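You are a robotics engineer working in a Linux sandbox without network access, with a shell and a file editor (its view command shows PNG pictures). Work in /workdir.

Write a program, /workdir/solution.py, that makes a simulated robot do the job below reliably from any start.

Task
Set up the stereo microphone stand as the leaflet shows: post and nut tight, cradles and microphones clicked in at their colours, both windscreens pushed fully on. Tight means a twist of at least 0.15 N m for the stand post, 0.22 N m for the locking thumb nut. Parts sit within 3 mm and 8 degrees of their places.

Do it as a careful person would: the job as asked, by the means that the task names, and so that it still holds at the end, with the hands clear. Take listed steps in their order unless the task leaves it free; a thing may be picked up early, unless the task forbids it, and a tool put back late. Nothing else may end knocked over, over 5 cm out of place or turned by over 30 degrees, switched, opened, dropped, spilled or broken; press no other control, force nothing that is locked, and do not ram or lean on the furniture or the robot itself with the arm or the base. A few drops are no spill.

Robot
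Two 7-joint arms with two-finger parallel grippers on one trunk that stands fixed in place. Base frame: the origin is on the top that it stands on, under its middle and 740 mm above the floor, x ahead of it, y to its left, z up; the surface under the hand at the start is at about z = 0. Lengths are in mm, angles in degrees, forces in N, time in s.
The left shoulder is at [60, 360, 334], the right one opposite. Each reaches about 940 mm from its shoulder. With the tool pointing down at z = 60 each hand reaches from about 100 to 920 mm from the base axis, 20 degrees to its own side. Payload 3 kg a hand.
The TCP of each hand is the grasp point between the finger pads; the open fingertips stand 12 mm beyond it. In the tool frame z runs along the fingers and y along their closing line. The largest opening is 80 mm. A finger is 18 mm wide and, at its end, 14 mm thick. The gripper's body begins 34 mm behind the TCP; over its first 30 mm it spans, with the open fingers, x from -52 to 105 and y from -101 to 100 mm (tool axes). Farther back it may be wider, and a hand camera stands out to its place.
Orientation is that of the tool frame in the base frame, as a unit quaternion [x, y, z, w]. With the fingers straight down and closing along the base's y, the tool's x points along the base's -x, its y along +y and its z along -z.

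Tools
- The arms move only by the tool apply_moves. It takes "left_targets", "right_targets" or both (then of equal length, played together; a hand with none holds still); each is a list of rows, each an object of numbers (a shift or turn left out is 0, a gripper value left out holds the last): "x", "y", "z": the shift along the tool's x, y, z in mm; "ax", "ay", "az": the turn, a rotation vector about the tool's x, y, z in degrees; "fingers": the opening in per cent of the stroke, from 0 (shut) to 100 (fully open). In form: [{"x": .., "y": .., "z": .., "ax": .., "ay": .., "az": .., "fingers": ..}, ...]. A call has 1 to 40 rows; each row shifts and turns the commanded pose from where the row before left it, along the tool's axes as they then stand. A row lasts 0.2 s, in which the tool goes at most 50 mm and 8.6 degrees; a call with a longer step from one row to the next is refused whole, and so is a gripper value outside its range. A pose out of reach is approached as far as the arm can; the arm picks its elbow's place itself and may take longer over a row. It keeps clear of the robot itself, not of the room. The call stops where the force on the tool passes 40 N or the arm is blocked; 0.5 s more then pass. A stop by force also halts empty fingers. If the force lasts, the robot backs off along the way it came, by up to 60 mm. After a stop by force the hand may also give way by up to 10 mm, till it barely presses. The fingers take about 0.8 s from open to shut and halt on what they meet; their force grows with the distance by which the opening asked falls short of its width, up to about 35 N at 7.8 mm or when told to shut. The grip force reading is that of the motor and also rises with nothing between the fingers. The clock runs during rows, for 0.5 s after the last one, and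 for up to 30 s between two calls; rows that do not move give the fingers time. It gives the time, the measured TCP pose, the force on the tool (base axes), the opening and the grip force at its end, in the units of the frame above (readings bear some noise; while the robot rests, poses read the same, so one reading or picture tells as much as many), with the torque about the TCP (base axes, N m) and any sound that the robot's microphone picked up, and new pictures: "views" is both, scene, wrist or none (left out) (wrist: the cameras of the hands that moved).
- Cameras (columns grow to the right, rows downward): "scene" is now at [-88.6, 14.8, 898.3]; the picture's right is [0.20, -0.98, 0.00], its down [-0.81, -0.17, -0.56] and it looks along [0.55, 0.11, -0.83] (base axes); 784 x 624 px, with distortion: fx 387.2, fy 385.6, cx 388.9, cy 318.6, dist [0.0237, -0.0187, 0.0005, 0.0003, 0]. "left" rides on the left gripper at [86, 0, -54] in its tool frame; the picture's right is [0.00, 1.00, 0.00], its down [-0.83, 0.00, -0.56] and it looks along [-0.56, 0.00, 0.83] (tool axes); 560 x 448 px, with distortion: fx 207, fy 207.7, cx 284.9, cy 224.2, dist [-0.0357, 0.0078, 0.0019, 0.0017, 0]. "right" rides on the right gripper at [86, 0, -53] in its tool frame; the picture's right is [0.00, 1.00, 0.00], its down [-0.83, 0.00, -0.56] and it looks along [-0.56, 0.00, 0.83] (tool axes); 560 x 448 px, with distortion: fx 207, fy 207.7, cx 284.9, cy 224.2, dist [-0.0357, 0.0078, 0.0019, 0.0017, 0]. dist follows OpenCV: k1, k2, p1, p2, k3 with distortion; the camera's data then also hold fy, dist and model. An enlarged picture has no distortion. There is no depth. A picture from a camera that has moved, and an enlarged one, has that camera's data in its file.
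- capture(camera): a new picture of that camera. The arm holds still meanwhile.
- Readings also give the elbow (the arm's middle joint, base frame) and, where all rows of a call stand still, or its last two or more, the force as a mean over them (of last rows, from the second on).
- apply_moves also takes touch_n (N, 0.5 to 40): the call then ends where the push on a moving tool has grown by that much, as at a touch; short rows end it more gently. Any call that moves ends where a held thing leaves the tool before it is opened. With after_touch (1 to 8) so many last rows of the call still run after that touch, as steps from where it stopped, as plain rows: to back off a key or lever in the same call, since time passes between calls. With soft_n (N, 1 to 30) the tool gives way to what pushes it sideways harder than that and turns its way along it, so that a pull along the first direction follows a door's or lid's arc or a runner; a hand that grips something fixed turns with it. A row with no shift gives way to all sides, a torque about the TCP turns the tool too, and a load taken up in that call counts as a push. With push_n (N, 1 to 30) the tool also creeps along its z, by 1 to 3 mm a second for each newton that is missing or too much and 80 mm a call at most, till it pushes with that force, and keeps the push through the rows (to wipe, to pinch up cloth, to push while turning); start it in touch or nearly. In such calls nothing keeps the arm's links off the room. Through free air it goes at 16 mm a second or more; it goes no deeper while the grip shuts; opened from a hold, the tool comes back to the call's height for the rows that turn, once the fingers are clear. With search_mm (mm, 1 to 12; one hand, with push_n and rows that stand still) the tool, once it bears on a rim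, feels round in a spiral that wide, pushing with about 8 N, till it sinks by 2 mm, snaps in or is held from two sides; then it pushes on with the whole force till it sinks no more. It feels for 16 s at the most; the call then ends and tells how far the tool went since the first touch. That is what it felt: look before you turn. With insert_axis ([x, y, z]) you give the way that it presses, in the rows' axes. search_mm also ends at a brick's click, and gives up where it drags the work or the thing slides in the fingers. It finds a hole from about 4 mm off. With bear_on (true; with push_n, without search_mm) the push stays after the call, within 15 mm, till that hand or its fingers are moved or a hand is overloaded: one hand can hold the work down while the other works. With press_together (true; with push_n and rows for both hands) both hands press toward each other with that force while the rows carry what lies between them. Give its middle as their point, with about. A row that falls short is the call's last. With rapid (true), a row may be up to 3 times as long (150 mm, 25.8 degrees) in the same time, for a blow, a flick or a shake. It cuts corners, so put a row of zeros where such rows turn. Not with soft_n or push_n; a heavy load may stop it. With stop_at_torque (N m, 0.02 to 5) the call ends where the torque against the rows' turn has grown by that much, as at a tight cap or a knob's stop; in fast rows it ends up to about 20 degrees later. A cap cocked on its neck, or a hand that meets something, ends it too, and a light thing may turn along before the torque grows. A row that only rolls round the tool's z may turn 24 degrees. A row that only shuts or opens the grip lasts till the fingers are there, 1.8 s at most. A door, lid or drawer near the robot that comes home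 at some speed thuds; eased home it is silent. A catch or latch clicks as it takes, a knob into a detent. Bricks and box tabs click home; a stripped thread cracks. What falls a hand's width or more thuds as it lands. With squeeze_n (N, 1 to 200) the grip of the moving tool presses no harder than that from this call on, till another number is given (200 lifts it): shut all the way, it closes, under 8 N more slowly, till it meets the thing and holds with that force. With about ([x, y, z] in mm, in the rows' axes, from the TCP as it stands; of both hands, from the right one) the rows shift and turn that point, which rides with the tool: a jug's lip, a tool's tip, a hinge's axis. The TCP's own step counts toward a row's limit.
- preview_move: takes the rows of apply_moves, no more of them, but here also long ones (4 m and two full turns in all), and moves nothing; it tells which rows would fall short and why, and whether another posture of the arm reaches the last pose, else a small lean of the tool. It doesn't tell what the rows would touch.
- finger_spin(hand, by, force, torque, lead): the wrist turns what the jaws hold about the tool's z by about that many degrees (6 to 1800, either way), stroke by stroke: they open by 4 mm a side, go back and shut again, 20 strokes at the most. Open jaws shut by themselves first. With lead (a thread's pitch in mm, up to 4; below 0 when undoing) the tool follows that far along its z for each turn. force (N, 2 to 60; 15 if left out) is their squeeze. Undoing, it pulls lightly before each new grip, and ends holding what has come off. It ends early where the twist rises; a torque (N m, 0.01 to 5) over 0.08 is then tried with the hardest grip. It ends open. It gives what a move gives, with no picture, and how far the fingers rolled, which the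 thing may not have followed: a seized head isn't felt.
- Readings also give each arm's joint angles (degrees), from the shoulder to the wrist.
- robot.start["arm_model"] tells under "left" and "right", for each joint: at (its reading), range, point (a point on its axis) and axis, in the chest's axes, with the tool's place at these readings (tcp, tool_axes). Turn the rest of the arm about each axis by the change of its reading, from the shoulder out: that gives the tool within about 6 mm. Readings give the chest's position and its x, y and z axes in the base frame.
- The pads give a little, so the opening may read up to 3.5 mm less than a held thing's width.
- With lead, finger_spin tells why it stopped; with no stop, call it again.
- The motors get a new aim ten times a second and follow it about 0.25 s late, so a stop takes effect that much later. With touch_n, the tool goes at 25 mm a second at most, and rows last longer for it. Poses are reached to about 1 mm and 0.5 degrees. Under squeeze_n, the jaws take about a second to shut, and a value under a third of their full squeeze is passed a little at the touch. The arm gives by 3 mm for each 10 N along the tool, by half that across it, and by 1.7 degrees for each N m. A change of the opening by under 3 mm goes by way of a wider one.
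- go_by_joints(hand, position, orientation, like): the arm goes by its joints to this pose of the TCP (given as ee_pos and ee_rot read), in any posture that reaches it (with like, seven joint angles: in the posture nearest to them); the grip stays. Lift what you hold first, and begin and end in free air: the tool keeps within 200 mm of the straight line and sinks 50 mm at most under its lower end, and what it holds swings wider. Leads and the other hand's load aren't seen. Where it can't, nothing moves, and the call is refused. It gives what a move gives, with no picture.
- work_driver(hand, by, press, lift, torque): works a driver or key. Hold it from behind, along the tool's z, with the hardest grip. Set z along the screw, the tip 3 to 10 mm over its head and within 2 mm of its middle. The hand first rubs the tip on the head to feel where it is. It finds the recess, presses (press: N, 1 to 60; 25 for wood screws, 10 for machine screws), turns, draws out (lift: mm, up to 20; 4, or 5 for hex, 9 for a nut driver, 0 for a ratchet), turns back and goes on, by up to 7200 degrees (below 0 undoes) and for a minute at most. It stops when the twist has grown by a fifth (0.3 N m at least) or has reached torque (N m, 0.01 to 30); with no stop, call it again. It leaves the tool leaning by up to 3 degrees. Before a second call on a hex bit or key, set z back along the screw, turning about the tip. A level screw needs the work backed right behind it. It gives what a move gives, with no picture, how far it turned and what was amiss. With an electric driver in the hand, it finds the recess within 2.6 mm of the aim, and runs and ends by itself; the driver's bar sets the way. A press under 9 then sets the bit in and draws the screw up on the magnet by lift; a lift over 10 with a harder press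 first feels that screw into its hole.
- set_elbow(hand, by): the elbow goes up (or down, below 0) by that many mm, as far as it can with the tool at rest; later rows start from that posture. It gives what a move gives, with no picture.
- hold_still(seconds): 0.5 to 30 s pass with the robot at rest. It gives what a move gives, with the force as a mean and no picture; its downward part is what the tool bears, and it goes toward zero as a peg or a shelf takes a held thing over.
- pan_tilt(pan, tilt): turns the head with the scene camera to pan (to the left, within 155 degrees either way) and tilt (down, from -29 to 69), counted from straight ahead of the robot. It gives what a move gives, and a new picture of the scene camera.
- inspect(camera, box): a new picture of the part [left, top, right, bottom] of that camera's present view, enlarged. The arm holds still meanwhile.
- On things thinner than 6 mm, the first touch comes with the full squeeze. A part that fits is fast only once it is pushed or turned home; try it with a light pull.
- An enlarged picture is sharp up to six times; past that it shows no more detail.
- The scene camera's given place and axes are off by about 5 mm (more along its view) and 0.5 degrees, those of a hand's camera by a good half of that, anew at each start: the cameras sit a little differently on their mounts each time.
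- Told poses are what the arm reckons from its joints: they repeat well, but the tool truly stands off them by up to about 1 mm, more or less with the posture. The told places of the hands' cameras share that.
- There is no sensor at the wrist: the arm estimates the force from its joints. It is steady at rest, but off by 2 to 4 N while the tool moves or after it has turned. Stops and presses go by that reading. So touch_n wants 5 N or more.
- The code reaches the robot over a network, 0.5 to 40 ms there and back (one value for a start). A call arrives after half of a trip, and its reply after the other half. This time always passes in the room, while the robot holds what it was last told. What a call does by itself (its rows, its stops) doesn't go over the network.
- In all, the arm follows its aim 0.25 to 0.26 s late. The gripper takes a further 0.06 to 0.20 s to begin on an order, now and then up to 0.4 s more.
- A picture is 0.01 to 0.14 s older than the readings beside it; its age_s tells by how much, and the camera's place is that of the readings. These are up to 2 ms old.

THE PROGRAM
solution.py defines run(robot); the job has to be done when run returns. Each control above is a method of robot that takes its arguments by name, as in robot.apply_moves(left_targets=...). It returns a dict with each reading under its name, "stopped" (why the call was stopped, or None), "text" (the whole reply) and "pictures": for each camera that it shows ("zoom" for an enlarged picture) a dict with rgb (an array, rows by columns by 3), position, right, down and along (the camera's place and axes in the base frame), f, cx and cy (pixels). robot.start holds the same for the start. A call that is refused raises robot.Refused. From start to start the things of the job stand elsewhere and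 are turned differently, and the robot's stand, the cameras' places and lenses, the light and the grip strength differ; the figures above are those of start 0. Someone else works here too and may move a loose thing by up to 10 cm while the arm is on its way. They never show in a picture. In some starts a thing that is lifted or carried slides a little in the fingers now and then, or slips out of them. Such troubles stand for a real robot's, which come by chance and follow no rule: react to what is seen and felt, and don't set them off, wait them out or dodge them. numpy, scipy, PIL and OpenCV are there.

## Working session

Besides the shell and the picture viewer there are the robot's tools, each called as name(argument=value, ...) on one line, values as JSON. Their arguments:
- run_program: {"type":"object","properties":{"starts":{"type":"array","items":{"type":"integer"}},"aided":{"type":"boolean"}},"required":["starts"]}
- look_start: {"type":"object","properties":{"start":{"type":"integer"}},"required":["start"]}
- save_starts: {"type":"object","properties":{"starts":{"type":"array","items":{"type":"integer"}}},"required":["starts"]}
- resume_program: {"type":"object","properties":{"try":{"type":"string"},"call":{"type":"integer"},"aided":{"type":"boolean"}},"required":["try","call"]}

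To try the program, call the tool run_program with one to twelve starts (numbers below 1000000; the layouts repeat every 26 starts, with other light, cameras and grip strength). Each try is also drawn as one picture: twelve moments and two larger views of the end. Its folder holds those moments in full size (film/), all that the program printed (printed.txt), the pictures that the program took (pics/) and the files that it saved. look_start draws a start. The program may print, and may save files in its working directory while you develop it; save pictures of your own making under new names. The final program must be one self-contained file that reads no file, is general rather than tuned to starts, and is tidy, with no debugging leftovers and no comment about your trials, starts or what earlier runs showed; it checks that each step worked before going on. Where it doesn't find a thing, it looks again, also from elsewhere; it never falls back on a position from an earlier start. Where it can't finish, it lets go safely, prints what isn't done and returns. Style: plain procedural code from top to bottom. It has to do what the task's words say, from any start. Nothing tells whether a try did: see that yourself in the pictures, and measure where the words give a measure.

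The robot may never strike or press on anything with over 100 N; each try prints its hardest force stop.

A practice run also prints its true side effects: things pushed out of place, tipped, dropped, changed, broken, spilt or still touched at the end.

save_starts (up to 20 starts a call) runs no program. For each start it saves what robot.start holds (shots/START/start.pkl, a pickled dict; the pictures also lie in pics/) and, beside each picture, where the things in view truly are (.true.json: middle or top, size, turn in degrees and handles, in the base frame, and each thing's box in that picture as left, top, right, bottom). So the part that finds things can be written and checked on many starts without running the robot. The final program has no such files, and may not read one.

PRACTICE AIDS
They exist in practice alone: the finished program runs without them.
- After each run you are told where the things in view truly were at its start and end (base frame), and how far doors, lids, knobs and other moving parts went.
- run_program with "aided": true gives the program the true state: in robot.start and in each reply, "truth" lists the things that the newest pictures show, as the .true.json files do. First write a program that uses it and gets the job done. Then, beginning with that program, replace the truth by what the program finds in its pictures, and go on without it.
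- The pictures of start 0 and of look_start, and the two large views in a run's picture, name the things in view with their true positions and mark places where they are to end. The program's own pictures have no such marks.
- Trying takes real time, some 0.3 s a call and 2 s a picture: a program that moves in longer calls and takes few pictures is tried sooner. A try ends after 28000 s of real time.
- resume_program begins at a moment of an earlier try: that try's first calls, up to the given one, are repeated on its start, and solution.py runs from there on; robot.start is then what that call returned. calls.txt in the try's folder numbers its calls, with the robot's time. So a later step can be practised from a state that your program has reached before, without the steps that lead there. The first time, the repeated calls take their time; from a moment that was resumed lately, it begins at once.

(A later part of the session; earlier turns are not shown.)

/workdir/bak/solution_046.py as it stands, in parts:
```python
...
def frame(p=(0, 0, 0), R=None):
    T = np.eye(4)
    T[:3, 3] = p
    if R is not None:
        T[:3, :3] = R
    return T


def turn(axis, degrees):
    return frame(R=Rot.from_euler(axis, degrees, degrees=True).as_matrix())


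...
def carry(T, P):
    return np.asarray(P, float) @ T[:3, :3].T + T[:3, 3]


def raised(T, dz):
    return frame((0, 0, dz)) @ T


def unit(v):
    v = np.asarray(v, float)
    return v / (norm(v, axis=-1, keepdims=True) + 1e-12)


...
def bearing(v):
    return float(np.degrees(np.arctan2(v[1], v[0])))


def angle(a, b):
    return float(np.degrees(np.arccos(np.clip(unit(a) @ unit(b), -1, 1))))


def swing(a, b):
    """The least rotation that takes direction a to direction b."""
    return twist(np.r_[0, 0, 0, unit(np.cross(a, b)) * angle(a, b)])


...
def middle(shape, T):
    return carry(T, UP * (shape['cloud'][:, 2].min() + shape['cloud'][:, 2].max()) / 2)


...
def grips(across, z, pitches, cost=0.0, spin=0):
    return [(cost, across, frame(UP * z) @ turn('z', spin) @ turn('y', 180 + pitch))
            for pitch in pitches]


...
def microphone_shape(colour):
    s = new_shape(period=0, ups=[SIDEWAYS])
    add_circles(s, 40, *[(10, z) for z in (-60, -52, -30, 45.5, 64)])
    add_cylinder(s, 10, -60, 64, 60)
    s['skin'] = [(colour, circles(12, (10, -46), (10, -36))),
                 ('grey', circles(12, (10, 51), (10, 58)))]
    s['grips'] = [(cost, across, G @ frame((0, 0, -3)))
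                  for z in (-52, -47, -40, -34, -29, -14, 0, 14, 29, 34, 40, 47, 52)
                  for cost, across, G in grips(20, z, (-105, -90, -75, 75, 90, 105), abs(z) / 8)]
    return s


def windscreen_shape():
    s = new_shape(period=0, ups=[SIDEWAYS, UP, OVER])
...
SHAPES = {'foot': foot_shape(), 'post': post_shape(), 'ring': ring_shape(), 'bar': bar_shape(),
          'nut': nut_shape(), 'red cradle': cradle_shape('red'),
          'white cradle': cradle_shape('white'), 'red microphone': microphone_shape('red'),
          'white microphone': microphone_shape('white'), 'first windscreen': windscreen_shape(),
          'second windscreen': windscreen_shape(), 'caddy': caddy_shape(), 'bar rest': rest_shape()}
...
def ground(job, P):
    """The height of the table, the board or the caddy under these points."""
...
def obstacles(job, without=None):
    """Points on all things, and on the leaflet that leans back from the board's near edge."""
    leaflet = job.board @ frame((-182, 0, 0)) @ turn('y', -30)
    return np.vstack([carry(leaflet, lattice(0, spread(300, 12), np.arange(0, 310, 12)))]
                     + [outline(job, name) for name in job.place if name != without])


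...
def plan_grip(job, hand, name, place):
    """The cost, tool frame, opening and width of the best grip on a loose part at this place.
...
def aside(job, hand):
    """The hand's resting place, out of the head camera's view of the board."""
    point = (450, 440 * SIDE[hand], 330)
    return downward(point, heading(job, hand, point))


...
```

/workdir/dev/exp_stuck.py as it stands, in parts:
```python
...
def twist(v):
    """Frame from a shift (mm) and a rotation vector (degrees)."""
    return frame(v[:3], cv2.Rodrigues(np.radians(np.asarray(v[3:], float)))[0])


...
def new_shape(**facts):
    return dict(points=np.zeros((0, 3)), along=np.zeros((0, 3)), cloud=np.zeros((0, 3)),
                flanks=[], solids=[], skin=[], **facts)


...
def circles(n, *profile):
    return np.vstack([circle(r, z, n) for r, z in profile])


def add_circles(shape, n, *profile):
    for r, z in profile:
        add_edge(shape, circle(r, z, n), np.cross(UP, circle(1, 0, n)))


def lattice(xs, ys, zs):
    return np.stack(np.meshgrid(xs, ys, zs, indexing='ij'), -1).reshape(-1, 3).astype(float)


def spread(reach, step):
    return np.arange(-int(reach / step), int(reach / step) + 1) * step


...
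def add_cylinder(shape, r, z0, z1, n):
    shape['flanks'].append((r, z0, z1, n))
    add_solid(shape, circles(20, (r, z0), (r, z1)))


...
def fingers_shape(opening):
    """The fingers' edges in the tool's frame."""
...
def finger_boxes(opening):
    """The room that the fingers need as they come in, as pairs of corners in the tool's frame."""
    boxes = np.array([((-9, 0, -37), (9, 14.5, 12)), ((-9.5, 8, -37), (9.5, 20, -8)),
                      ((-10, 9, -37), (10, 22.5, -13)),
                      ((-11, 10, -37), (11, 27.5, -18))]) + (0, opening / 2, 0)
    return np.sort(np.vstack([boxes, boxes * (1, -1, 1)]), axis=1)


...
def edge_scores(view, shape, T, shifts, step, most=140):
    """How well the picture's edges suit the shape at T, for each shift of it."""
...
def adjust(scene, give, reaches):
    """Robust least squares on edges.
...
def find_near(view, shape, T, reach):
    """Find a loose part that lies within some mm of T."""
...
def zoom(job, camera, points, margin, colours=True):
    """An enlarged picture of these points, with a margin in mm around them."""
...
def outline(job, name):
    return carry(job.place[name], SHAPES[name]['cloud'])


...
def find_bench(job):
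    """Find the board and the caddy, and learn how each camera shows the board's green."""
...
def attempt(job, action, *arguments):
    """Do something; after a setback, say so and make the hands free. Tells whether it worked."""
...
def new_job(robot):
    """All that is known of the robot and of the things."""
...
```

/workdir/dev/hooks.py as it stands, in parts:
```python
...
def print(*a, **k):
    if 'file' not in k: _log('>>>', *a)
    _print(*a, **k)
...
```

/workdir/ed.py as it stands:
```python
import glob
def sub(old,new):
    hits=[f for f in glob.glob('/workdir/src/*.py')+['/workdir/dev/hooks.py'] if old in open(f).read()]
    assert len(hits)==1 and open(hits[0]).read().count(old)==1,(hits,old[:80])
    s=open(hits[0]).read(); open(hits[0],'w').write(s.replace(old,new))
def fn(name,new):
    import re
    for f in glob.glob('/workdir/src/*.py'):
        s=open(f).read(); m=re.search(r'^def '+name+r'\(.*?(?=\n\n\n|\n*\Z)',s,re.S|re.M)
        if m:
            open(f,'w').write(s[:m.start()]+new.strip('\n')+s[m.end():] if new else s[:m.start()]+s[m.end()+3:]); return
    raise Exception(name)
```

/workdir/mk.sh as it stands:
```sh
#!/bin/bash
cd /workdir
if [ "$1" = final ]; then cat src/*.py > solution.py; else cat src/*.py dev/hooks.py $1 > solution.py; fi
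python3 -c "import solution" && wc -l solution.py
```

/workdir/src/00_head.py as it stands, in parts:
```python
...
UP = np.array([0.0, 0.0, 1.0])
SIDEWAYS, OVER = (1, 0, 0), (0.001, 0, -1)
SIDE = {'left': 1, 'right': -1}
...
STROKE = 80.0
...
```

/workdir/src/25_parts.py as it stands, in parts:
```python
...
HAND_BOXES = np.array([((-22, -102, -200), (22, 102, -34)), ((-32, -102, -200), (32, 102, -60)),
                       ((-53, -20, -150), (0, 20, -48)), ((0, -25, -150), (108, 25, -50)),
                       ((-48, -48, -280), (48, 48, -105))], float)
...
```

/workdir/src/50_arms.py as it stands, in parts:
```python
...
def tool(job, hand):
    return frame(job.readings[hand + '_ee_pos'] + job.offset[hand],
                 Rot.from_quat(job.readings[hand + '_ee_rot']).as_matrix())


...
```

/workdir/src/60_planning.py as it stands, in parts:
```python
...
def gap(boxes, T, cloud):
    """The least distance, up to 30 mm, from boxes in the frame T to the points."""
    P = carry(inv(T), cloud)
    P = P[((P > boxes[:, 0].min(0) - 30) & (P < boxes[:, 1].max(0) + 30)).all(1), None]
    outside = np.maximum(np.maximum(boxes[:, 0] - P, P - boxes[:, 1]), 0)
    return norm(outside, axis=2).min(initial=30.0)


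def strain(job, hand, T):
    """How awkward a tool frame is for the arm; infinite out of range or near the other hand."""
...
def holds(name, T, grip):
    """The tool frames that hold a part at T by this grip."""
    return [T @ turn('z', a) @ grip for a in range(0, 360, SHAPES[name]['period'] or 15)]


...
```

```bash
cd /workdir && PYTHONPATH=/workdir python3 - <<'EOF'
from ed import *
sub('''(-105, -90, -75, 75, 90, 105), abs(z) / 8)]
''','''(-105, -90, -75, 75, 90, 105), abs(z) / 8)]
    for z in (35, 52):
        s['grips'] += (grips(20, z, (-60, 45, 60), 10 + z / 8)
                       + grips(20, -z, (-135, -120, 120), 10 + z / 8))
''')
EOF
cat src/*.py > bak/solution_048.py
cat > dev/tnear.py <<'EOF'
import sys,pickle,glob,importlib.util,time,collections
import numpy as np
from multiprocessing import Pool
def load(p):
    sp=importlib.util.spec_from_file_location('m',p); m=importlib.util.module_from_spec(sp); sp.loader.exec_module(m); return m
def job_at(m,run,name):
    n=[int(l[1:].split()[0]) for l in open(f'runs/{run}/log.txt') if '===== '+name in l][0]
    st=pickle.load(open(f'runs/{run}/job_{n:04d}.pkl','rb')); am=st.pop('arm_model')
    job=m.SimpleNamespace(robot=m.SimpleNamespace(start={'arm_model':am}),**st)
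    for h in m.SIDE: job.aim[h]=m.aside(job,h)
    return job
def one(a):
    p,name,N=a; m=load(p); rng=np.random.default_rng(1); out=[]; t0=time.time(); tm=0
    for run in ('033_start116','033_start110','033_start113'):
        job=job_at(m,run,name); sh=m.SHAPES[name]; k=0; F=job.place['foot'][:3,3]
        while k<N:
            up=sh['ups'][rng.integers(len(sh['ups']))]; yaw=rng.uniform(0,360); r=rng.uniform(80,135)
            b=rng.uniform(20,160)*(-1 if name.endswith(('phone','screen')) else 1)
            if 'phone' in name and k==0 and run=='033_start116': r,b,yaw=95,-98,None
            R=m.turn('z',yaw)@m.swing(up,m.UP) if yaw is not None else m.swing(m.UP,m.unit(np.array([-.97,.24,0])))
            q=F+r*m.turn('z',b)[:3,0]
            T=m.frame(q-m.middle(sh,R))@R; P=m.carry(T,sh['cloud']); T=m.raised(T,(m.ground(job,P)-P[:,2]).max())
            if m.norm((P-F)[:,:2],axis=1).min()<70: continue
            if m.KDTree(m.obstacles(job,name)).query(m.carry(T,sh['cloud'][P[:,2]>P[:,2].min()+6]))[0].min()<1.5: continue
            job.place[name]=T; k+=1; t=time.process_time()
            c=min(m.plan_grip(job,h,name,T)[0] for h in m.SIDE); tm=max(tm,time.process_time()-t)
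            out.append('%.0f'%c if c<1e9 else 'NONE(r%.0f b%.0f z%.0f/%.0f)'%(r,b,m.bearing(T[:3,2]),m.angle(T[:3,2],m.UP)))
    return f'{p[-6:-3]} {name} {sum("NONE" in o for o in out)}/{len(out)} tmax {tm:.0f}: '+' '.join(out)
if __name__=='__main__':
    with Pool(2) as P:
        for l in P.imap(one,eval(sys.argv[1])): print(l,flush=True)
EOF
OMP_NUM_THREADS=1 timeout 570 python3 dev/tnear.py "[('bak/solution_046.py','white microphone',8),('bak/solution_048.py','white microphone',8)]"
```

```text
046 white microphone 5/24 tmax 66: NONE(r95 b-98 z166/90) 170 7 NONE(r107 b-157 z-79/90) 22 23 47 11 16 11 38 NONE(r88 b-88 z167/90) 167 41 10 172 5 NONE(r94 b-79 z-178/90) 6 14 14 13 162 NONE(r113 b-148 z93/90)
048 white microphone 5/24 tmax 71: NONE(r95 b-98 z166/90) 170 7 NONE(r107 b-157 z-79/90) 22 23 47 11 16 11 38 NONE(r88 b-88 z167/90) 167 41 10 172 5 NONE(r94 b-79 z-178/90) 6 14 14 13 162 NONE(r113 b-148 z93/90)
```

```bash
cd /workdir && cat > dev/twhy.py <<'EOF'
import sys; sys.path.insert(0,'dev')
from tnear import *
m=load('bak/solution_048.py'); globals().update({k:v for k,v in vars(m).items() if not k.startswith('__')})
name='white microphone'; job=job_at(m,'033_start116',name); sh=SHAPES[name]; F=job.place['foot'][:3,3]
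print(F,bearing(job.place['bar'][:,0]),job.place['caddy'][:3,3])
R=swing(UP,unit(np.array([-.97,.24,0]))); T=frame(F+95*turn('z',-98)[:3,0]-middle(sh,R))@R; P=carry(T,sh['cloud']); T=raised(T,(ground(job,P)-P[:,2]).max())
cloud=obstacles(job,name)
for c,a,G in sh['grips'][-12:]:
    o=[]
    for X in holds(name,T,G):
        if abs(X[2,1])<0.3 and X[2,2]<-0.4:
            f=np.vstack([finger_boxes(20),finger_boxes(25)]); C=np.vstack([lattice(*b.T) for b in np.vstack([f,HAND_BOXES+3*UP])]); P=carry(X,C); lift=max(0,(ground(job,P)+2-P[:,2]).max()); X=raised(X,lift)
            o.append('s%.0f/%.0f l%.1f f%.0f h%s'%(strain(job,'right',X),strain(job,'left',X),lift,gap(f,X,cloud),[round(gap(b[None],X,cloud)) for b in HAND_BOXES]))
    print(G[2,3],round(G[2,2],2),round(G[2,0],2),round(gap(HAND_BOXES,G,sh['cloud'])),' | '.join(o))
EOF
python3 dev/twhy.py
```

```text
[522.36080653  35.7906406    8.80570716] -21.154868789545308 [ 538.36394521 -185.47086362    8.861989  ]
35.0 -0.5 -0.87 11 s5/inf l13.8 f7 h[7, 6, 30, 30, 23] | s3/4 l7.4 f0 h[0, 0, 30, 30, 30] | s4/inf l13.0 f1 h[0, 0, 30, 19, 0]
35.0 -0.71 0.71 7 sinf/inf l30.9 f12 h[0, 0, 30, 0, 0] | sinf/5 l31.4 f23 h[0, 0, 30, 0, 0] | sinf/inf l26.6 f12 h[0, 0, 30, 0, 0]
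35.0 -0.5 0.87 11 s3/inf l13.0 f1 h[0, 0, 29, 0, 0] | s5/3 l13.8 f7 h[7, 6, 30, 0, 23] | s3/4 l7.4 f0 h[0, 0, 30, 0, 30]
-35.0 0.71 -0.71 9 s5/inf l45.4 f30 h[0, 0, 28, 30, 11] | s5/inf l40.6 f29 h[0, 0, 7, 30, 10] | s5/inf l39.9 f24 h[7, 0, 9, 30, 0]
-35.0 0.5 -0.87 13 s4/4 l18.8 f17 h[0, 0, 30, 30, 8] | s3/4 l12.4 f9 h[0, 0, 2, 30, 0] | s3/4 l13.0 f9 h[0, 0, 0, 20, 0]
-35.0 0.5 0.87 13 s3/3 l13.0 f9 h[0, 0, 23, 0, 0] | s3/3 l18.8 f17 h[0, 0, 30, 30, 8] | s3/3 l12.4 f9 h[0, 0, 30, 0, 0]
52.0 -0.5 -0.87 19 s5/inf l13.8 f10 h[9, 8, 21, 30, 9] | s3/4 l7.4 f4 h[0, 0, 26, 30, 26] | s4/inf l13.0 f5 h[0, 0, 30, 19, 0]
52.0 -0.71 0.71 19 sinf/inf l30.9 f16 h[11, 1, 30, 0, 0] | sinf/5 l31.4 f25 h[0, 0, 30, 0, 0] | sinf/inf l26.6 f15 h[0, 0, 30, 0, 0]
52.0 -0.5 0.87 19 s3/inf l13.0 f5 h[0, 0, 28, 0, 0] | s5/3 l13.8 f10 h[9, 8, 30, 0, 9] | s3/4 l7.4 f4 h[0, 0, 30, 0, 26]
-52.0 0.71 -0.71 21 sinf/inf l45.4 f30 h[0, 0, 30, 30, 28] | s5/inf l40.6 f30 h[6, 0, 19, 30, 25] | s5/inf l39.9 f30 h[19, 9, 21, 30, 9]
-52.0 0.5 -0.87 21 s4/inf l18.8 f24 h[0, 0, 30, 30, 9] | s3/4 l12.4 f16 h[0, 0, 8, 30, 10] | s4/4 l13.0 f17 h[8, 0, 8, 30, 0]
-52.0 0.5 0.87 21 s3/3 l13.0 f17 h[8, 0, 30, 0, 0] | s3/inf l18.8 f24 h[0, 0, 30, 30, 9] | s3/3 l12.4 f16 h[0, 0, 30, 0, 10]
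```

```bash
cd /workdir && PYTHONPATH=/workdir python3 - <<'EOF'
from ed import *
fn('microphone_shape','''
def microphone_shape(colour):
    s = new_shape(period=0, ups=[SIDEWAYS])
    add_circles(s, 40, *[(10, z) for z in (-60, -52, -30, 45.5, 64)])
    add_cylinder(s, 10, -60, 64, 60)
    s['skin'] = [(colour, circles(12, (10, -46), (10, -36))),
                 ('grey', circles(12, (10, 51), (10, 58)))]
    ways = grips(20, 54, (-60, -45, -35), 15) + grips(20, -50, (120, 135, 145), 15)
    for z in (-52, -47, -40, -34, -29, -14, 0, 14, 29, 34, 40, 47, 52):
        ways += grips(20, z, (-105, -90, -75, 75, 90, 105), abs(z) / 8)
    s['grips'] = [(cost, across, G @ frame((0, 0, -3))) for cost, across, G in ways]
    return s
''')
EOF
cat src/*.py > bak/solution_048.py
sed -i "s/sh\['grips'\]\[-12:\]/sh['grips'][:6]/" dev/twhy.py; python3 dev/twhy.py
OMP_NUM_THREADS=1 timeout 570 python3 dev/tnear.py "[('bak/solution_048.py','white microphone',8),('bak/solution_048.py','second windscreen',6),('bak/solution_048.py','white cradle',6),('bak/solution_048.py','nut',6)]"
```

```text
[522.36080653  35.7906406    8.80570716] -21.154868789545308 [ 538.36394521 -185.47086362    8.861989  ]
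55.5 -0.5 -0.87 23 s5/inf l11.3 f12 h[10, 8, 18, 30, 6] | s3/4 l4.8 f5 h[0, 0, 23, 30, 23] | s3/inf l10.5 f6 h[0, 0, 30, 18, 0]
56.121320343559645 -0.71 -0.71 23 s6/inf l12.2 f11 h[0, 0, 0, 29, 0] | s4/inf l5.3 f6 h[0, 0, 0, 30, 0] | s5/inf l10.9 f6 h[9, 1, 0, 20, 0]
56.45745613286697 -0.82 -0.57 23 s7/inf l18.9 f16 h[0, 0, 0, 10, 0] | sinf/inf l7.5 f7 h[0, 0, 0, 15, 0] | sinf/inf l15.1 f9 h[0, 0, 0, 24, 0]
-51.5 0.5 0.87 23 s3/3 l10.5 f16 h[7, 0, 30, 0, 0] | s3/inf l16.3 f24 h[0, 0, 30, 30, 10] | s3/3 l9.8 f16 h[0, 0, 30, 0, 10]
-52.121320343559645 0.71 0.71 23 s4/inf l10.9 f16 h[22, 28, 30, 0, 12] | s4/inf l17.2 f24 h[0, 0, 30, 30, 30] | s4/inf l10.3 f18 h[12, 16, 30, 0, 20]
-52.45745613286697 0.82 0.57 23 s5/inf l15.1 f18 h[25, 30, 30, 0, 29] | s5/inf l23.9 f27 h[1, 4, 30, 29, 30] | s5/inf l13.3 f19 h[10, 18, 30, 0, 30]
048 white microphone 1/24 tmax 74: 203 68 7 208 22 23 47 11 16 11 38 NONE(r88 b-88 z167/90) 54 41 10 172 5 75 6 14 14 13 162 221
048 second windscreen 3/18 tmax 3: 53 44 185 NONE(r110 b-59 z81/90) NONE(r108 b-36 z169/180) 37 39 70 6 172 39 NONE(r91 b-31 z109/180) 37 68 210 36 36 40
048 white cradle 7/18 tmax 2: NONE(r88 b153 z-108/90) NONE(r103 b136 z22/90) 281 1 NONE(r94 b125 z-107/90) NONE(r134 b155 z0/0) 63 66 6 64 NONE(r115 b139 z-158/180) 63 64 65 95 46 NONE(r96 b50 z121/90) NONE(r124 b155 z140/70)
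048 nut 7/18 tmax 7: NONE(r88 b153 z162/90) NONE(r103 b136 z-68/90) NONE(r98 b130 z14/90) 1 206 NONE(r134 b155 z0/0) 2 68 NONE(r109 b84 z-166/180) NONE(r115 b139 z-158/180) 38 64 70 2 1 NONE(r124 b155 z50/180) 94 65
```

```bash
cd /workdir && ./mk.sh final && sed -n '/^def survey/,/^def rested/p' solution.py; sed -n 345,406p runs/047_start142/calls.txt | awk '{printf "%s:%s:%s ", $1,$2,substr($4,1,5)}'; cat dev/opt.json
```

```text
1987 solution.py
def survey(job, wanted):
    """Bring the places of all things up to date, and make sure of the wanted one."""
    for hand in SIDE:
        park(job, hand)
    if job.stand:
        follow_stand(job)
    views = head_views(job)
    find_fallen(job, views)
    for name in (name for name in SHAPES if name not in job.stand and name not in HOLDERS):
        if name in job.place and 0.5 > max(share_unscreened(view, SHAPES[name], job.place[name])
                                           for view in views):
            continue
        T = look_for(job, views, name, enough=0.8 if name == wanted else 0.68)
        if name == wanted and (T is None or len(job.misses[name]) > 1):
            T = look_for(job, hand_views(job), name)
        job.place.pop(name, None)
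        if T is not None:
            job.place[name] = T
    if 'bar' in job.place:
        job.place.setdefault('bar rest', raised(job.place['bar'], -REST_HEIGHT))
    if wanted not in job.place:
        raise Setback(f'the {wanted} is not to be seen')


def find_caddy(job):
    view = zoom(job, 'scene', carry(job.board, lattice((-165, 165), (-400, 400), 0)), 0)
    T = find_slab(view, 'wood', raised(job.board, 5), (156, 385), (130, 100), spread(90, 4))
    view = zoom(job, 'scene', carry(T, SHAPES['caddy']['points']), 20)
    finds = [find_near(view, SHAPES['caddy'], raised(T, -5) @ turn('z', a), 12) for a in (0, 180)]
    job.place['caddy'] = max(finds, key=lambda find: find[0])[1]


def find_bench(job):
    """Find the board and the caddy, and learn how each camera shows the board's green."""
    for hand in SIDE:
        T = aside(job, hand)
        glide(job, hand, T, swivel=swivel_to(job, hand, T), opening=STROKE)
    job.lens['scene'] = told_view(call(job, 'pan_tilt', pan=0, tilt=56)['pictures']['scene'])
    within_reach = lattice(np.arange(350, 700, 10), spread(400, 10), BOARD_TOP)
    job.tone = {camera: board_tone(lens, within_reach) for camera, lens in job.lens.items()}
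    view = dict(job.lens['scene'], C=job.lens['scene']['C'] @ job.fix['scene'])
    view['board tone'] = job.tone['scene']
    job.board = find_slab(view, 'green', frame((550, 0, BOARD_TOP)), (400, 700), (165, 400),
                          spread(12, 1.5))
    find_caddy(job)


def calibrate(job, hand):
    """Learn how a hand's camera sits, from the fingers and from four sides of the foot's stud."""
    foot, fingers = SHAPES['foot'], fingers_shape(STROKE)
    overlook(job, hand, middle(foot, job.place['foot']))
    T = tool(job, hand)
    tips = [zoom(job, hand, carry(T, lattice((-10, 10), (side * 36, side * 64), (-18, 10))), 0)
            for side in (-1, 1)]
    tips = [dict(view, screens=[]) for view in tips]
    shifts = lattice(spread(7, 0.7), spread(7, 0.7), spread(15, 1.4))
    scores = sum(edge_scores(v, fingers, T, -shifts @ v['C'][:3, :3].T, 0.8, 60) for v in tips)
    rough = frame(shifts[scores.argmax()])
    x, _ = adjust(lambda x: [(v, fingers, T, v['C'] @ rough @ twist(x)) for v in tips],
                  (3, 3, 3, 0.3, 0.3, 0.3), (1, 0.7, 0.5, 0.3, 0.2))
    job.fix[hand] = job.fix[hand] @ rough @ twist(x)
    tips = [dict(view, C=view['C'] @ rough @ twist(x)) for view in tips]

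    views = [zoom(job, hand, outline(job, 'foot'), 35)]
    sure, F = find_near(views[0], foot, job.place['foot'], 36)
    if sure < 0.4:
        raise Setback('the foot is not where it was')
    F = job.place['foot'] = frame(np.r_[F[:2, 3], BOARD_TOP])
    stud = carry(F, 33 * UP)
    for roll, pitch, ahead in ((70, 20, (0, 0, 90)), (-30, -12, (20, 25, 110)),
                               (-130, 15, (0, 0, 90))):
        yaw = heading(job, hand, stud) + SIDE[hand] * roll
        X = downward(stud, yaw) @ turn('y', pitch) @ inv(frame(ahead))
        travel(job, hand, raised(X, headroom(job, hand, [X], 20)), rest=2)
        views.append(zoom(job, hand, stud + circles(12, (14, -10), (6, 10)), 9))
    x, met = adjust(lambda x: [(v, fingers, T, v['C'] @ twist(x[:6])) for v in tips]
                    + [(v, foot, frame(x[6:]) @ F, v['C'] @ twist(x[:6])) for v in views],
                    (1, 1, 1, 0.3, 0.3, 0.3, 3, 3, 3), (2, 1.5, 1, 0.7, 0.5, 0.5))
    if met[:2].max() < 0.5 or np.median(met[2:]) < 0.5:
        raise Setback(f'the {hand} camera could not be calibrated')
    job.fix[hand] = job.fix[hand] @ twist(x[:6])
    return F[:3, 3] + x[6:]


def get_ready(job):
    """Find the bench, and make the three cameras agree on where the foot stands.

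    The foot's frame is turned so that both hands will have room at the microphones."""
    find_bench(job)
    survey(job, 'foot')
    seen = {'scene': job.place['foot'][:3, 3]}
    for hand in SIDE:
        seen[hand] = calibrate(job, hand)
        park(job, hand)
    if norm(seen['left'] - seen['right']) > 6:
        raise Setback('the foot was moved')
    foot = np.r_[(seen['left'] + seen['right'])[:2] / 2, BOARD_TOP]
    for hand in SIDE:
        job.offset[hand] = job.offset[hand] + foot - seen[hand]
        job.aim[hand] = frame(foot - seen[hand]) @ job.aim[hand]
    C = job.lens['scene']['C'] @ job.fix['scene']
    job.fix['scene'] = job.fix['scene'] @ swing(*carry(inv(C), [seen['scene'], foot]))
    yaw = np.clip((norm(from_shoulder(job, 'left', foot)) - 720) / 8, -30, 0)
    job.place, job.stand = {'foot': frame(foot) @ turn('z', yaw)}, ['foot']
    view = zoom(job, 'scene', outline(job, 'foot'), 40)
    job.offset['scene'], _ = adjust(
        lambda x: [(view, SHAPES['foot'], frame(foot), frame(x) @ view['C'])],
        (6, 6, 6), (2, 1.5, 1, 0.7))
    find_bench(job)


# ------------------------------------------------------------ handling parts

def rested(job, name, T):
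345:694.0:apply 346:697.2:apply 347:700.3:apply 348:701.7:go_by 349:703.6:apply 350:705.3:apply 351:705.3:inspe 352:710.3:inspe 353:710.3:inspe 354:710.4:inspe 355:743.3:apply 356:743.3:inspe 357:773.2:apply 358:774.3:apply 359:775.4:apply 360:775.4:inspe 361:779.2:inspe 362:779.2:inspe 363:779.2:inspe 364:812.1:apply 365:812.1:inspe 366:838.2:apply 367:839.3:apply 368:840.4:apply 369:840.5:inspe 370:844.8:inspe 371:844.8:inspe 372:844.8:inspe 373:877.7:apply 374:877.8:inspe 375:910.4:apply 376:911.5:apply 377:912.6:apply 378:912.6:inspe 379:918.3:inspe 380:918.3:inspe 381:918.4:inspe 382:951.3:apply 383:951.3:inspe 384:984.0:apply 385:985.2:apply 386:986.3:apply 387:986.3:inspe 388:991.6:inspe 389:991.7:inspe 390:991.7:inspe 391:1024.6:apply 392:1024.6:inspe 393:1057.2:apply 394:1058.4:apply 395:1059.5:apply 396:1059.5:inspe 397:1064.6:inspe 398:1064.6:inspe 399:1064.6:inspe 400:1097.5:apply 401:1097.6:inspe 402:1130.1:apply 403:1131.2:apply 404:1132.3:apply 405:1133.4:apply 406:1134.5:apply {"dump": 1, "limit": 6000, "drop": {"post": 0.5, "ring": 0.3, "bar": 0.4, "nut": 0.5, "cradle": 0.5, "microphone": 0.5, "windscreen": 0.6}, "resume": "/workdir/runs/033_start119/job_0442.pkl"}
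```

```bash
cd /workdir && cat > dev/exp_142.py <<'EOF'


class _Done(BaseException): pass
def run(robot):
    st = _pickle.load(open('/workdir/runs/033_start116/job_0324.pkl', 'rb'))
    robot.start['arm_model'] = st.pop('arm_model')
    robot.start['pictures'] = {c: robot.capture(camera=c)['pictures'][c] for c in ('scene', 'left', 'right')}
    job = new_job(robot)
    job.offset.update({h: st['offset'][h] for h in SIDE})
    find_bench(job)
    fingers = fingers_shape(STROKE)
    for hand in SIDE:
        T = tool(job, hand)
        tips = [dict(zoom(job, hand, carry(T, lattice((-10, 10), (s * 36, s * 64), (-18, 10))), 0), screens=[]) for s in (-1, 1)]
        shifts = lattice(spread(7, 0.7), spread(7, 0.7), spread(15, 1.4))
        scores = sum(edge_scores(v, fingers, T, -shifts @ v['C'][:3, :3].T, 0.8, 60) for v in tips)
        rough = frame(shifts[scores.argmax()])
        x, _ = adjust(lambda x: [(v, fingers, T, v['C'] @ rough @ twist(x)) for v in tips], (3, 3, 3, 0.3, 0.3, 0.3), (1, 0.7, 0.5, 0.3, 0.2))
        job.fix[hand] = rough @ twist(x)
    F = st['place']['foot'][:3, 3]
    move = frame((522, 35, F[2])) @ turn('z', -25 - bearing(st['place']['bar'][:, 0])) @ frame(-F)
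    job.stand, job.done, job.clips = st['stand'], st['done'], st['clips']
    job.place.update({n: move @ st['place'][n] for n in job.stand}); job.place['bar rest'] = st['place']['bar rest']
    view = zoom(job, 'scene', outline(job, 'foot'), 60)
    _, S = find_near(view, SHAPES['foot'], job.place['foot'], 25)
    job.fix['scene'] = swing(*carry(inv(job.lens['scene']['C']), [S[:3, 3], job.place['foot'][:3, 3]]))
    find_bench(job)
    for _ in range(3):
        if attempt(job, fit_part, click_microphone, 'white microphone'): break
    attempt(job, clear_hands)
EOF
./mk.sh dev/exp_142.py
```

```text
2123 solution.py
```

resume_program(try="047_start142", call=350)

```text
start 142: the program ran to its end; ended at 966 s after 99 calls; force stops 1, the hardest at 57 N; side effects: none; picture: runs/048_start142/film.png
truly, at the start (base frame, mm): microphone stand foot middle [522.0, 35.0, 30.0], turned 90.0 degrees; damping ring middle [525.0, 184.0, 14.0], turned 170.0 degrees; stereo bar middle [450.0, 264.0, 31.0], turned 90.0 degrees; foam windscreen middle [470.0, -252.0, 32.0], turned 91.0 degrees; foam windscreen middle [470.0, -192.0, 32.0], turned 91.0 degrees; stand post middle [448.0, -126.0, 71.0], turned 90.0 degrees; locking thumb nut middle [584.0, 147.0, 17.0], turned -179.0 degrees; microphone cradle middle [559.0, 369.0, 28.0], turned -17.0 degrees; white banded microphone middle [596.0, -188.0, 31.0], turned 90.0 degrees; microphone cradle middle [545.0, 302.0, 28.0], turned 38.0 degrees; red banded microphone middle [591.0, -360.0, 19.0], turned 72.0 degrees; microphone caddy middle [539.0, -185.0, 19.0], turned 90.0 degrees; green patch plug middle [421.0, -421.0, 7.0], turned 71.0 degrees; green patch plug middle [421.0, -469.0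, 7.0], turned -71.0 degrees; bar rest middle [450.0, 264.0, 15.0], turned 90.0 degrees; green synthesiser lead middle [312.0, -445.0, 3.0]
truly, at the end (base frame, mm): microphone stand foot middle [514.0, 4.0, 30.0], turned 118.0 degrees; damping ring middle [513.0, 5.0, 134.0], turned -155.0 degrees; stereo bar middle [513.0, 4.0, 148.0], turned 4.0 degrees; foam windscreen middle [470.0, -252.0, 32.0], turned 91.0 degrees; foam windscreen middle [470.0, -192.0, 32.0], turned 91.0 degrees; stand post middle [514.0, 4.0, 96.0], turned 130.0 degrees; locking thumb nut middle [514.0, 4.0, 154.0], turned -101.0 degrees; microphone cradle middle [439.0, -1.0, 166.0], turned 4.0 degrees; white banded microphone middle [439.0, -3.0, 180.0], turned -178.0 degrees; microphone cradle middle [588.0, 10.0, 166.0], turned 4.0 degrees; red banded microphone middle [588.0, 8.0, 180.0], turned 3.0 degrees; green patch plug middle [421.0, -421.0, 7.0], turned 71.0 degrees; green patch plug middle [421.0, -469.0, 7.0], turned -71.0 degrees; green synthesiser lead middle [312.0, -445.0, 3.0]; bar rest middle [450.0, 264.0, 15.0], turned 90.0 degrees; microphone caddy middle [539.0, -185.0, 19.0], turned 91.0 degrees
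Setback: the left arm was stopped in row 5 (left hand): the force on the tool passed its limit at 57 N (the readings are from after the stop); the commanded pose is now the measured one.
The white microphone is on.
```

```bash
cd /workdir && ./mk.sh final; cut -c1-200 runs/048_start142/log.txt | head -70
```

```text
1987 solution.py
[5 708s]   near caddy 0.61 [ 533.1 -182.5    9. ] z[-0.01 -0.01  1.  ] xb-179.3 moved [-1.1  1.4  0. ]
[5 708s] bench [550.  32.   9.] z[0. 0. 1.] xb0.0 caddy [ 535.7 -182.4    9. ] z[ 0.01 -0.    1.  ] xb0.4 {'scene': array([114.88, 130.72, 117.71], dtype=float32), 'left': array([114.43, 135.19, 122.4
[10 708s]   near foot 0.58 [519.9  34.4   8.8] z[0. 0. 1.] xb-25.4 moved [-2.  -0.6 -0. ]
[15 711s] bench [554.  36.   9.] z[0. 0. 1.] xb0.0 caddy [ 537.8 -182.1    9. ] z[ 0.01 -0.    1.  ] xb0.4 {'scene': array([114.58, 130.4 , 117.34], dtype=float32), 'left': array([114.43, 135.19, 122.
[15 711s] ===== white microphone real 976
[19 711s]   near white microphone 0.09 [524.6  24.2  18.9] z[-0.8 -0.6 -0. ] xb-142.9 moved [ 9.2 -3.5  0. ]
[19 711s]   near white microphone 0.00 [575.6  61.4  18.9] z[ 0.97 -0.26  0.  ] xb165.0 moved [0. 0. 0.]
[19 711s]   near white microphone 0.19 [737.7  -9.2   9.9] z[0.43 0.9  0.  ] xb-115.5 moved [-1.8  0.5 -0. ]
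[19 711s]   near white microphone 0.10 [ 464.  -268.5   23.9] z[-1.   -0.01 -0.  ] xb-179.5 moved [2.  1.5 0. ]
[19 711s]   afresh white microphone [510.6 -58.8  18.8] z[-0.97  0.24  0.01] xb-13.9 [0.81, 0.19, 0.1, 0.09, 0.0] 21.8s
[19 711s]   near first windscreen 0.62 [737.5 410.2  26.8] z[-0.44  0.9   0.  ] xb-63.9 moved [5.7 1.1 0. ]
[19 711s]   near first windscreen 0.62 [737.6 410.3  26.7] z[-0.44  0.9   0.  ] xb-63.9 moved [8.8 4.2 0. ]
[19 711s]   near first windscreen 0.40 [745.8 575.8  17.8] z[-0.57  0.82  0.  ] xb-55.0 moved [3.  5.9 0. ]
[19 711s]   near first windscreen 0.26 [742.9 465.2  17.8] z[-0.99 -0.1  -0.  ] xb-174.3 moved [-1.2 -2.3 -0. ]
[19 711s]   near first windscreen 0.00 [650.1  26.2  26.8] z[-0.95  0.31  0.  ] xb-17.9 moved [0. 0. 0.]
[19 711s]   near first windscreen 0.21 [725.8 -25.1  26.8] z[-0.42 -0.91 -0.  ] xb-114.9 moved [-0.9 -3.6 -0. ]
[19 711s]   near first windscreen 0.00 [670.9  25.4  26.8] z[-0.67 -0.74  0.  ] xb47.7 moved [0. 0. 0.]
[19 711s]   near first windscreen 0.09 [548.1  40.1  26.8] z[-0.96  0.29  0.  ] xb-16.9 moved [ 2.8 -1.6  0. ]
[19 711s]   near first windscreen 0.28 [ 434.  -255.7   31.8] z[ 0.66  0.75 -0.  ] xb48.9 moved [2.8 0.9 0. ]
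[19 711s]   near first windscreen 0.25 [ 441.8 -204.1   31.8] z[0.49 0.87 0.  ] xb-119.3 moved [ 9.6 -4.7  0. ]
[19 711s]   afresh first windscreen [ 445.6 -249.9   31.7] z[1.   0.02 0.  ] xb-178.9 [0.83, 0.82, 0.62, 0.62, 0.4] 10.8s
[19 711s]   near second windscreen 0.62 [737.5 410.2  26.8] z[-0.44  0.9   0.  ] xb-63.9 moved [5.7 1.1 0. ]
[19 711s]   near second windscreen 0.62 [737.6 410.3  26.7] z[-0.44  0.9   0.  ] xb-63.9 moved [8.8 4.2 0. ]
[19 711s]   near second windscreen 0.40 [745.8 575.8  17.8] z[-0.57  0.82  0.  ] xb-55.0 moved [3.  5.9 0. ]
[19 711s]   near second windscreen 0.26 [742.9 465.2  17.8] z[-0.99 -0.1  -0.  ] xb-174.3 moved [-1.2 -2.3 -0. ]
[19 711s]   near second windscreen 0.00 [650.1  26.2  26.8] z[-0.95  0.31  0.  ] xb-17.9 moved [0. 0. 0.]
[19 711s]   near second windscreen 0.21 [725.8 -25.1  26.8] z[-0.42 -0.91 -0.  ] xb-114.9 moved [-0.9 -3.6 -0. ]
[19 711s]   near second windscreen 0.00 [670.9  25.4  26.8] z[-0.67 -0.74  0.  ] xb47.7 moved [0. 0. 0.]
[19 711s]   near second windscreen 0.09 [548.1  40.1  26.8] z[-0.96  0.29  0.  ] xb-16.9 moved [ 2.8 -1.6  0. ]
[19 711s]   near second windscreen 0.34 [ 453.2 -208.1   31.8] z[ 0.13  0.99 -0.  ] xb82.7 moved [ 7.9  3.4 -0. ]
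[19 711s]   near second windscreen 0.25 [ 441.8 -204.1   31.8] z[0.49 0.87 0.  ] xb-119.3 moved [ 9.6 -4.7  0. ]
[19 711s]   afresh second windscreen [ 445.3 -190.6   31.7] z[1.   0.02 0.  ] xb-179.1 [0.83, 0.83, 0.62, 0.62, 0.4] 10.9s
[21 751s]   near white microphone 0.81 [511.5 -59.9  17. ] z[-0.97  0.24  0.  ] xb-14.0 moved [ 0.9 -1.1 -1.8]
[21 751s]   near white microphone 0.81 [511.5 -59.9  17. ] z[-0.97  0.24  0.  ] xb-14.2 moved [ 0.1 -1.5 -1.9]
[21 751s]   near white microphone 0.80 [511.5 -59.9  17.1] z[-0.97  0.24  0.01] xb-14.3 moved [10.7  0.2 -1.8]
[21 751s]   near white microphone 0.00 [453.7  63.9 179.7] z[-0.42 -0.91 -0.  ] xb-57.6 moved [0. 0. 0.]
[21 751s]   afresh white microphone [511.5 -59.9  17. ] z[-0.97  0.24  0.  ] xb-14.0 [0.81, 0.8] 1.9s
[21 751s]   plan white microphone right 204.5 [457.5 -47.1  27. ] z[ 0.54  0.1  -0.84] xb6.3 (39.0, 30.0) 35.2s
[24 788s]   plan white microphone right 205.7 [457.8 -46.3  26.8] z[ 0.55  0.09 -0.83] xb6.6 (39.0, 30.0) 34.3s
[31 827s]   closed 19.6 [ 0.26  1.21 -0.6  -0.61 -0.05  0.37] [-0.6, -3.3, 1.4]
[33 828s]   close white microphone 1 0.64 [513.  -36.  104.3] z[-0.91 -0.14 -0.39] xb-172.8 d [ 1.8  1.   1.9  0.2 21.4 -0.9] 0.1s
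[35 867s]   ! apply_moves ['heard: pop']
[44 877s]   feed 20 -1 -> -1.1 [703.1  98.4  51.1] z[ 0. -0. -1.] xb158.7 [1.2, -4.2, -5.0]
[47 884s]   ! apply_moves ['right hand out of reach, approached as far as the arm can: row 6 (row 6: the arm is stretched; short by 39.0 mm and 0.0 degrees)']
[50 891s]   near white microphone 0.65 [656.5 117.5  26.6] z[ 0.93 -0.34  0.16] xb169.2 moved [ 4.6  0.1 -3.1]
[50 891s]   near white microphone 0.73 [656.  117.2  16.7] z[ 0.93 -0.36  0.01] xb158.7 moved [ 0.7 -0.1 -2.1]
[50 891s]   near white microphone 0.50 [689.2 103.9   8.5] z[-0.93  0.36 -0.04] xb158.9 moved [-0.5 -0.7 -1.5]
[50 891s]   near white microphone 0.56 [688.6 104.1   5.4] z[-0.93  0.36  0.02] xb-21.1 moved [-2.   0.4 -4.4]
[50 891s]   near white microphone 0.34 [664.8 116.6  20.7] z[ 0.96 -0.29  0.03] xb162.7 moved [-5.5  5.4  1.9]
[50 891s]   near white microphone 0.00 [453.7  63.9 179.7] z[-0.42 -0.91 -0.  ] xb-57.6 moved [0. 0. 0.]
[50 891s]   afresh white microphone [656.  117.2  16.7] z[ 0.93 -0.36  0.01] xb158.7 [0.73, 0.56, 0.5, 0.34] 4.9s
[50 891s]   plan white microphone left 13.6 [618.  132.1  25. ] z[ 0.25 -0.1  -0.96] xb158.6 (40, 20) 1.8s
[53 901s]   ! apply_moves ['heard: snap', 'stopped in row 5 (left hand): the force on the tool passed its limit at 57 N (the readings are from after the stop); the commanded pose is now the measured o
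[53 901s] >>> Setback: the left arm was stopped in row 5 (left hand): the force on the tool passed its limit at 57 N (the readings are from after the stop); the commanded pose is now the measured one.
[56 907s] ===== white microphone real 1761
[57 907s]   move_stand [513.    5.    8.8] z[0. 0. 1.] xb-25.4
[57 907s]   move_stand [511.6   4.9   8.8] z[0. 0. 1.] xb4.6
[57 907s]   STAND MOVED [511.6   4.9   8.8] z[0. 0. 1.] xb4.6
[62 919s]   near white microphone 0.74 [655.6 117.   17.2] z[ 0.93 -0.36 -0.  ] xb-21.9 moved [ 0.2  0.6 -2.2]
[62 919s]   near white microphone 0.74 [655.6 117.   17.2] z[ 0.93 -0.36 -0.  ] xb-21.3 moved [ 0.3 -0.3 -1.7]
[62 919s]   near white microphone 0.20 [728.3 155.5  12.9] z[ 0.  1. -0.] xb92.0 moved [ 4.   0.5 -6. ]
[62 919s]   near white microphone 0.26 [734.9  34.    2.9] z[ 0.01 -1.    0.  ] xb90.7 moved [ 4.7 -3.1 -7. ]
[62 919s]   near white microphone 0.34 [735.   29.1   2.4] z[-0.  1.  0.] xb-87.9 moved [ 4.8 -2.9 -7.4]
[62 919s]   near white microphone 0.00 [437.9  -4.2 179.7] z[ 0.09 -1.   -0.  ] xb-27.6 moved [0. 0. 0.]
[62 919s]   afresh white microphone [655.6 117.   17.2] z[ 0.93 -0.36 -0.  ] xb-21.9 [0.74, 0.34, 0.26, 0.2] 3.7s
[62 919s]   plan white microphone left 13.3 [704.8  97.8  24.9] z[-0.24  0.09 -0.97] xb158.6 (40, 20) 1.7s
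[64 926s]   plan white microphone left 12.7 [704.9  98.   24.9] z[-0.23  0.09 -0.97] xb158.7 (40, 20) 1.7s
[68 934s]   closed 19.1 [ 0.    0.13 -0.43 -0.06  0.17  0.06] [1.7, 0.6, 0.7]
[75 941s]   close white cradle 2 0.90 [437.8  -0.8 144.8] z[ 0. -0.  1.] xb4.1 d [-0.1  2.7 -2.3  0.   0.  -1.1] 0.2s
[75 941s]   move_stand [511.7   6.2   8.8] z[0. 0. 1.] xb3.5
```

```bash
cd /workdir && md5sum solution.py bak/solution_046.py bak/solution_048.py && diff bak/solution_046.py solution.py; ls; ls src runs | tail -50; wc -l solution.py
```

```text
c6cd07652898121e2e39067eb5c1538a  solution.py
df56e39354aacf1a3b86853c36c4124e  bak/solution_046.py
c6cd07652898121e2e39067eb5c1538a  bak/solution_048.py
357,359c357,360
<     s['grips'] = [(cost, across, G @ frame((0, 0, -3)))
<                   for z in (-52, -47, -40, -34, -29, -14, 0, 14, 29, 34, 40, 47, 52)
<                   for cost, across, G in grips(20, z, (-105, -90, -75, 75, 90, 105), abs(z) / 8)]
---
>     ways = grips(20, 54, (-60, -45, -35), 15) + grips(20, -50, (120, 135, 145), 15)
>     for z in (-52, -47, -40, -34, -29, -14, 0, 14, 29, 34, 40, 47, 52):
>         ways += grips(20, z, (-105, -90, -75, 75, 90, 105), abs(z) / 8)
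>     s['grips'] = [(cost, across, G @ frame((0, 0, -3))) for cost, across, G in ways]
bak
dev
ed.py
m0.png
m1.png
mk.sh
mont.py
pics
runs
shots
solution.py
src
start0
tab.py
036_start131
036_start145
037_start129
038_start129
039_start129
040_start129
041_start129
042_start129
043_start129
044_start121
044_start122
044_start123
044_start124
044_start125
044_start126
044_start127
044_start128
044_start129
044_start130
044_start131
044_start145
045_start130
046_start130
047_start132
047_start133
047_start134
047_start135
047_start136
047_start137
047_start138
047_start139
047_start140
047_start141
047_start142
047_start156
048_start142

src:
00_head.py
10_geometry.py
20_shapes.py
25_parts.py
30_fitting.py
40_finding.py
50_arms.py
55_cameras.py
60_planning.py
65_survey.py
70_handling.py
80_steps.py
1987 solution.py
```

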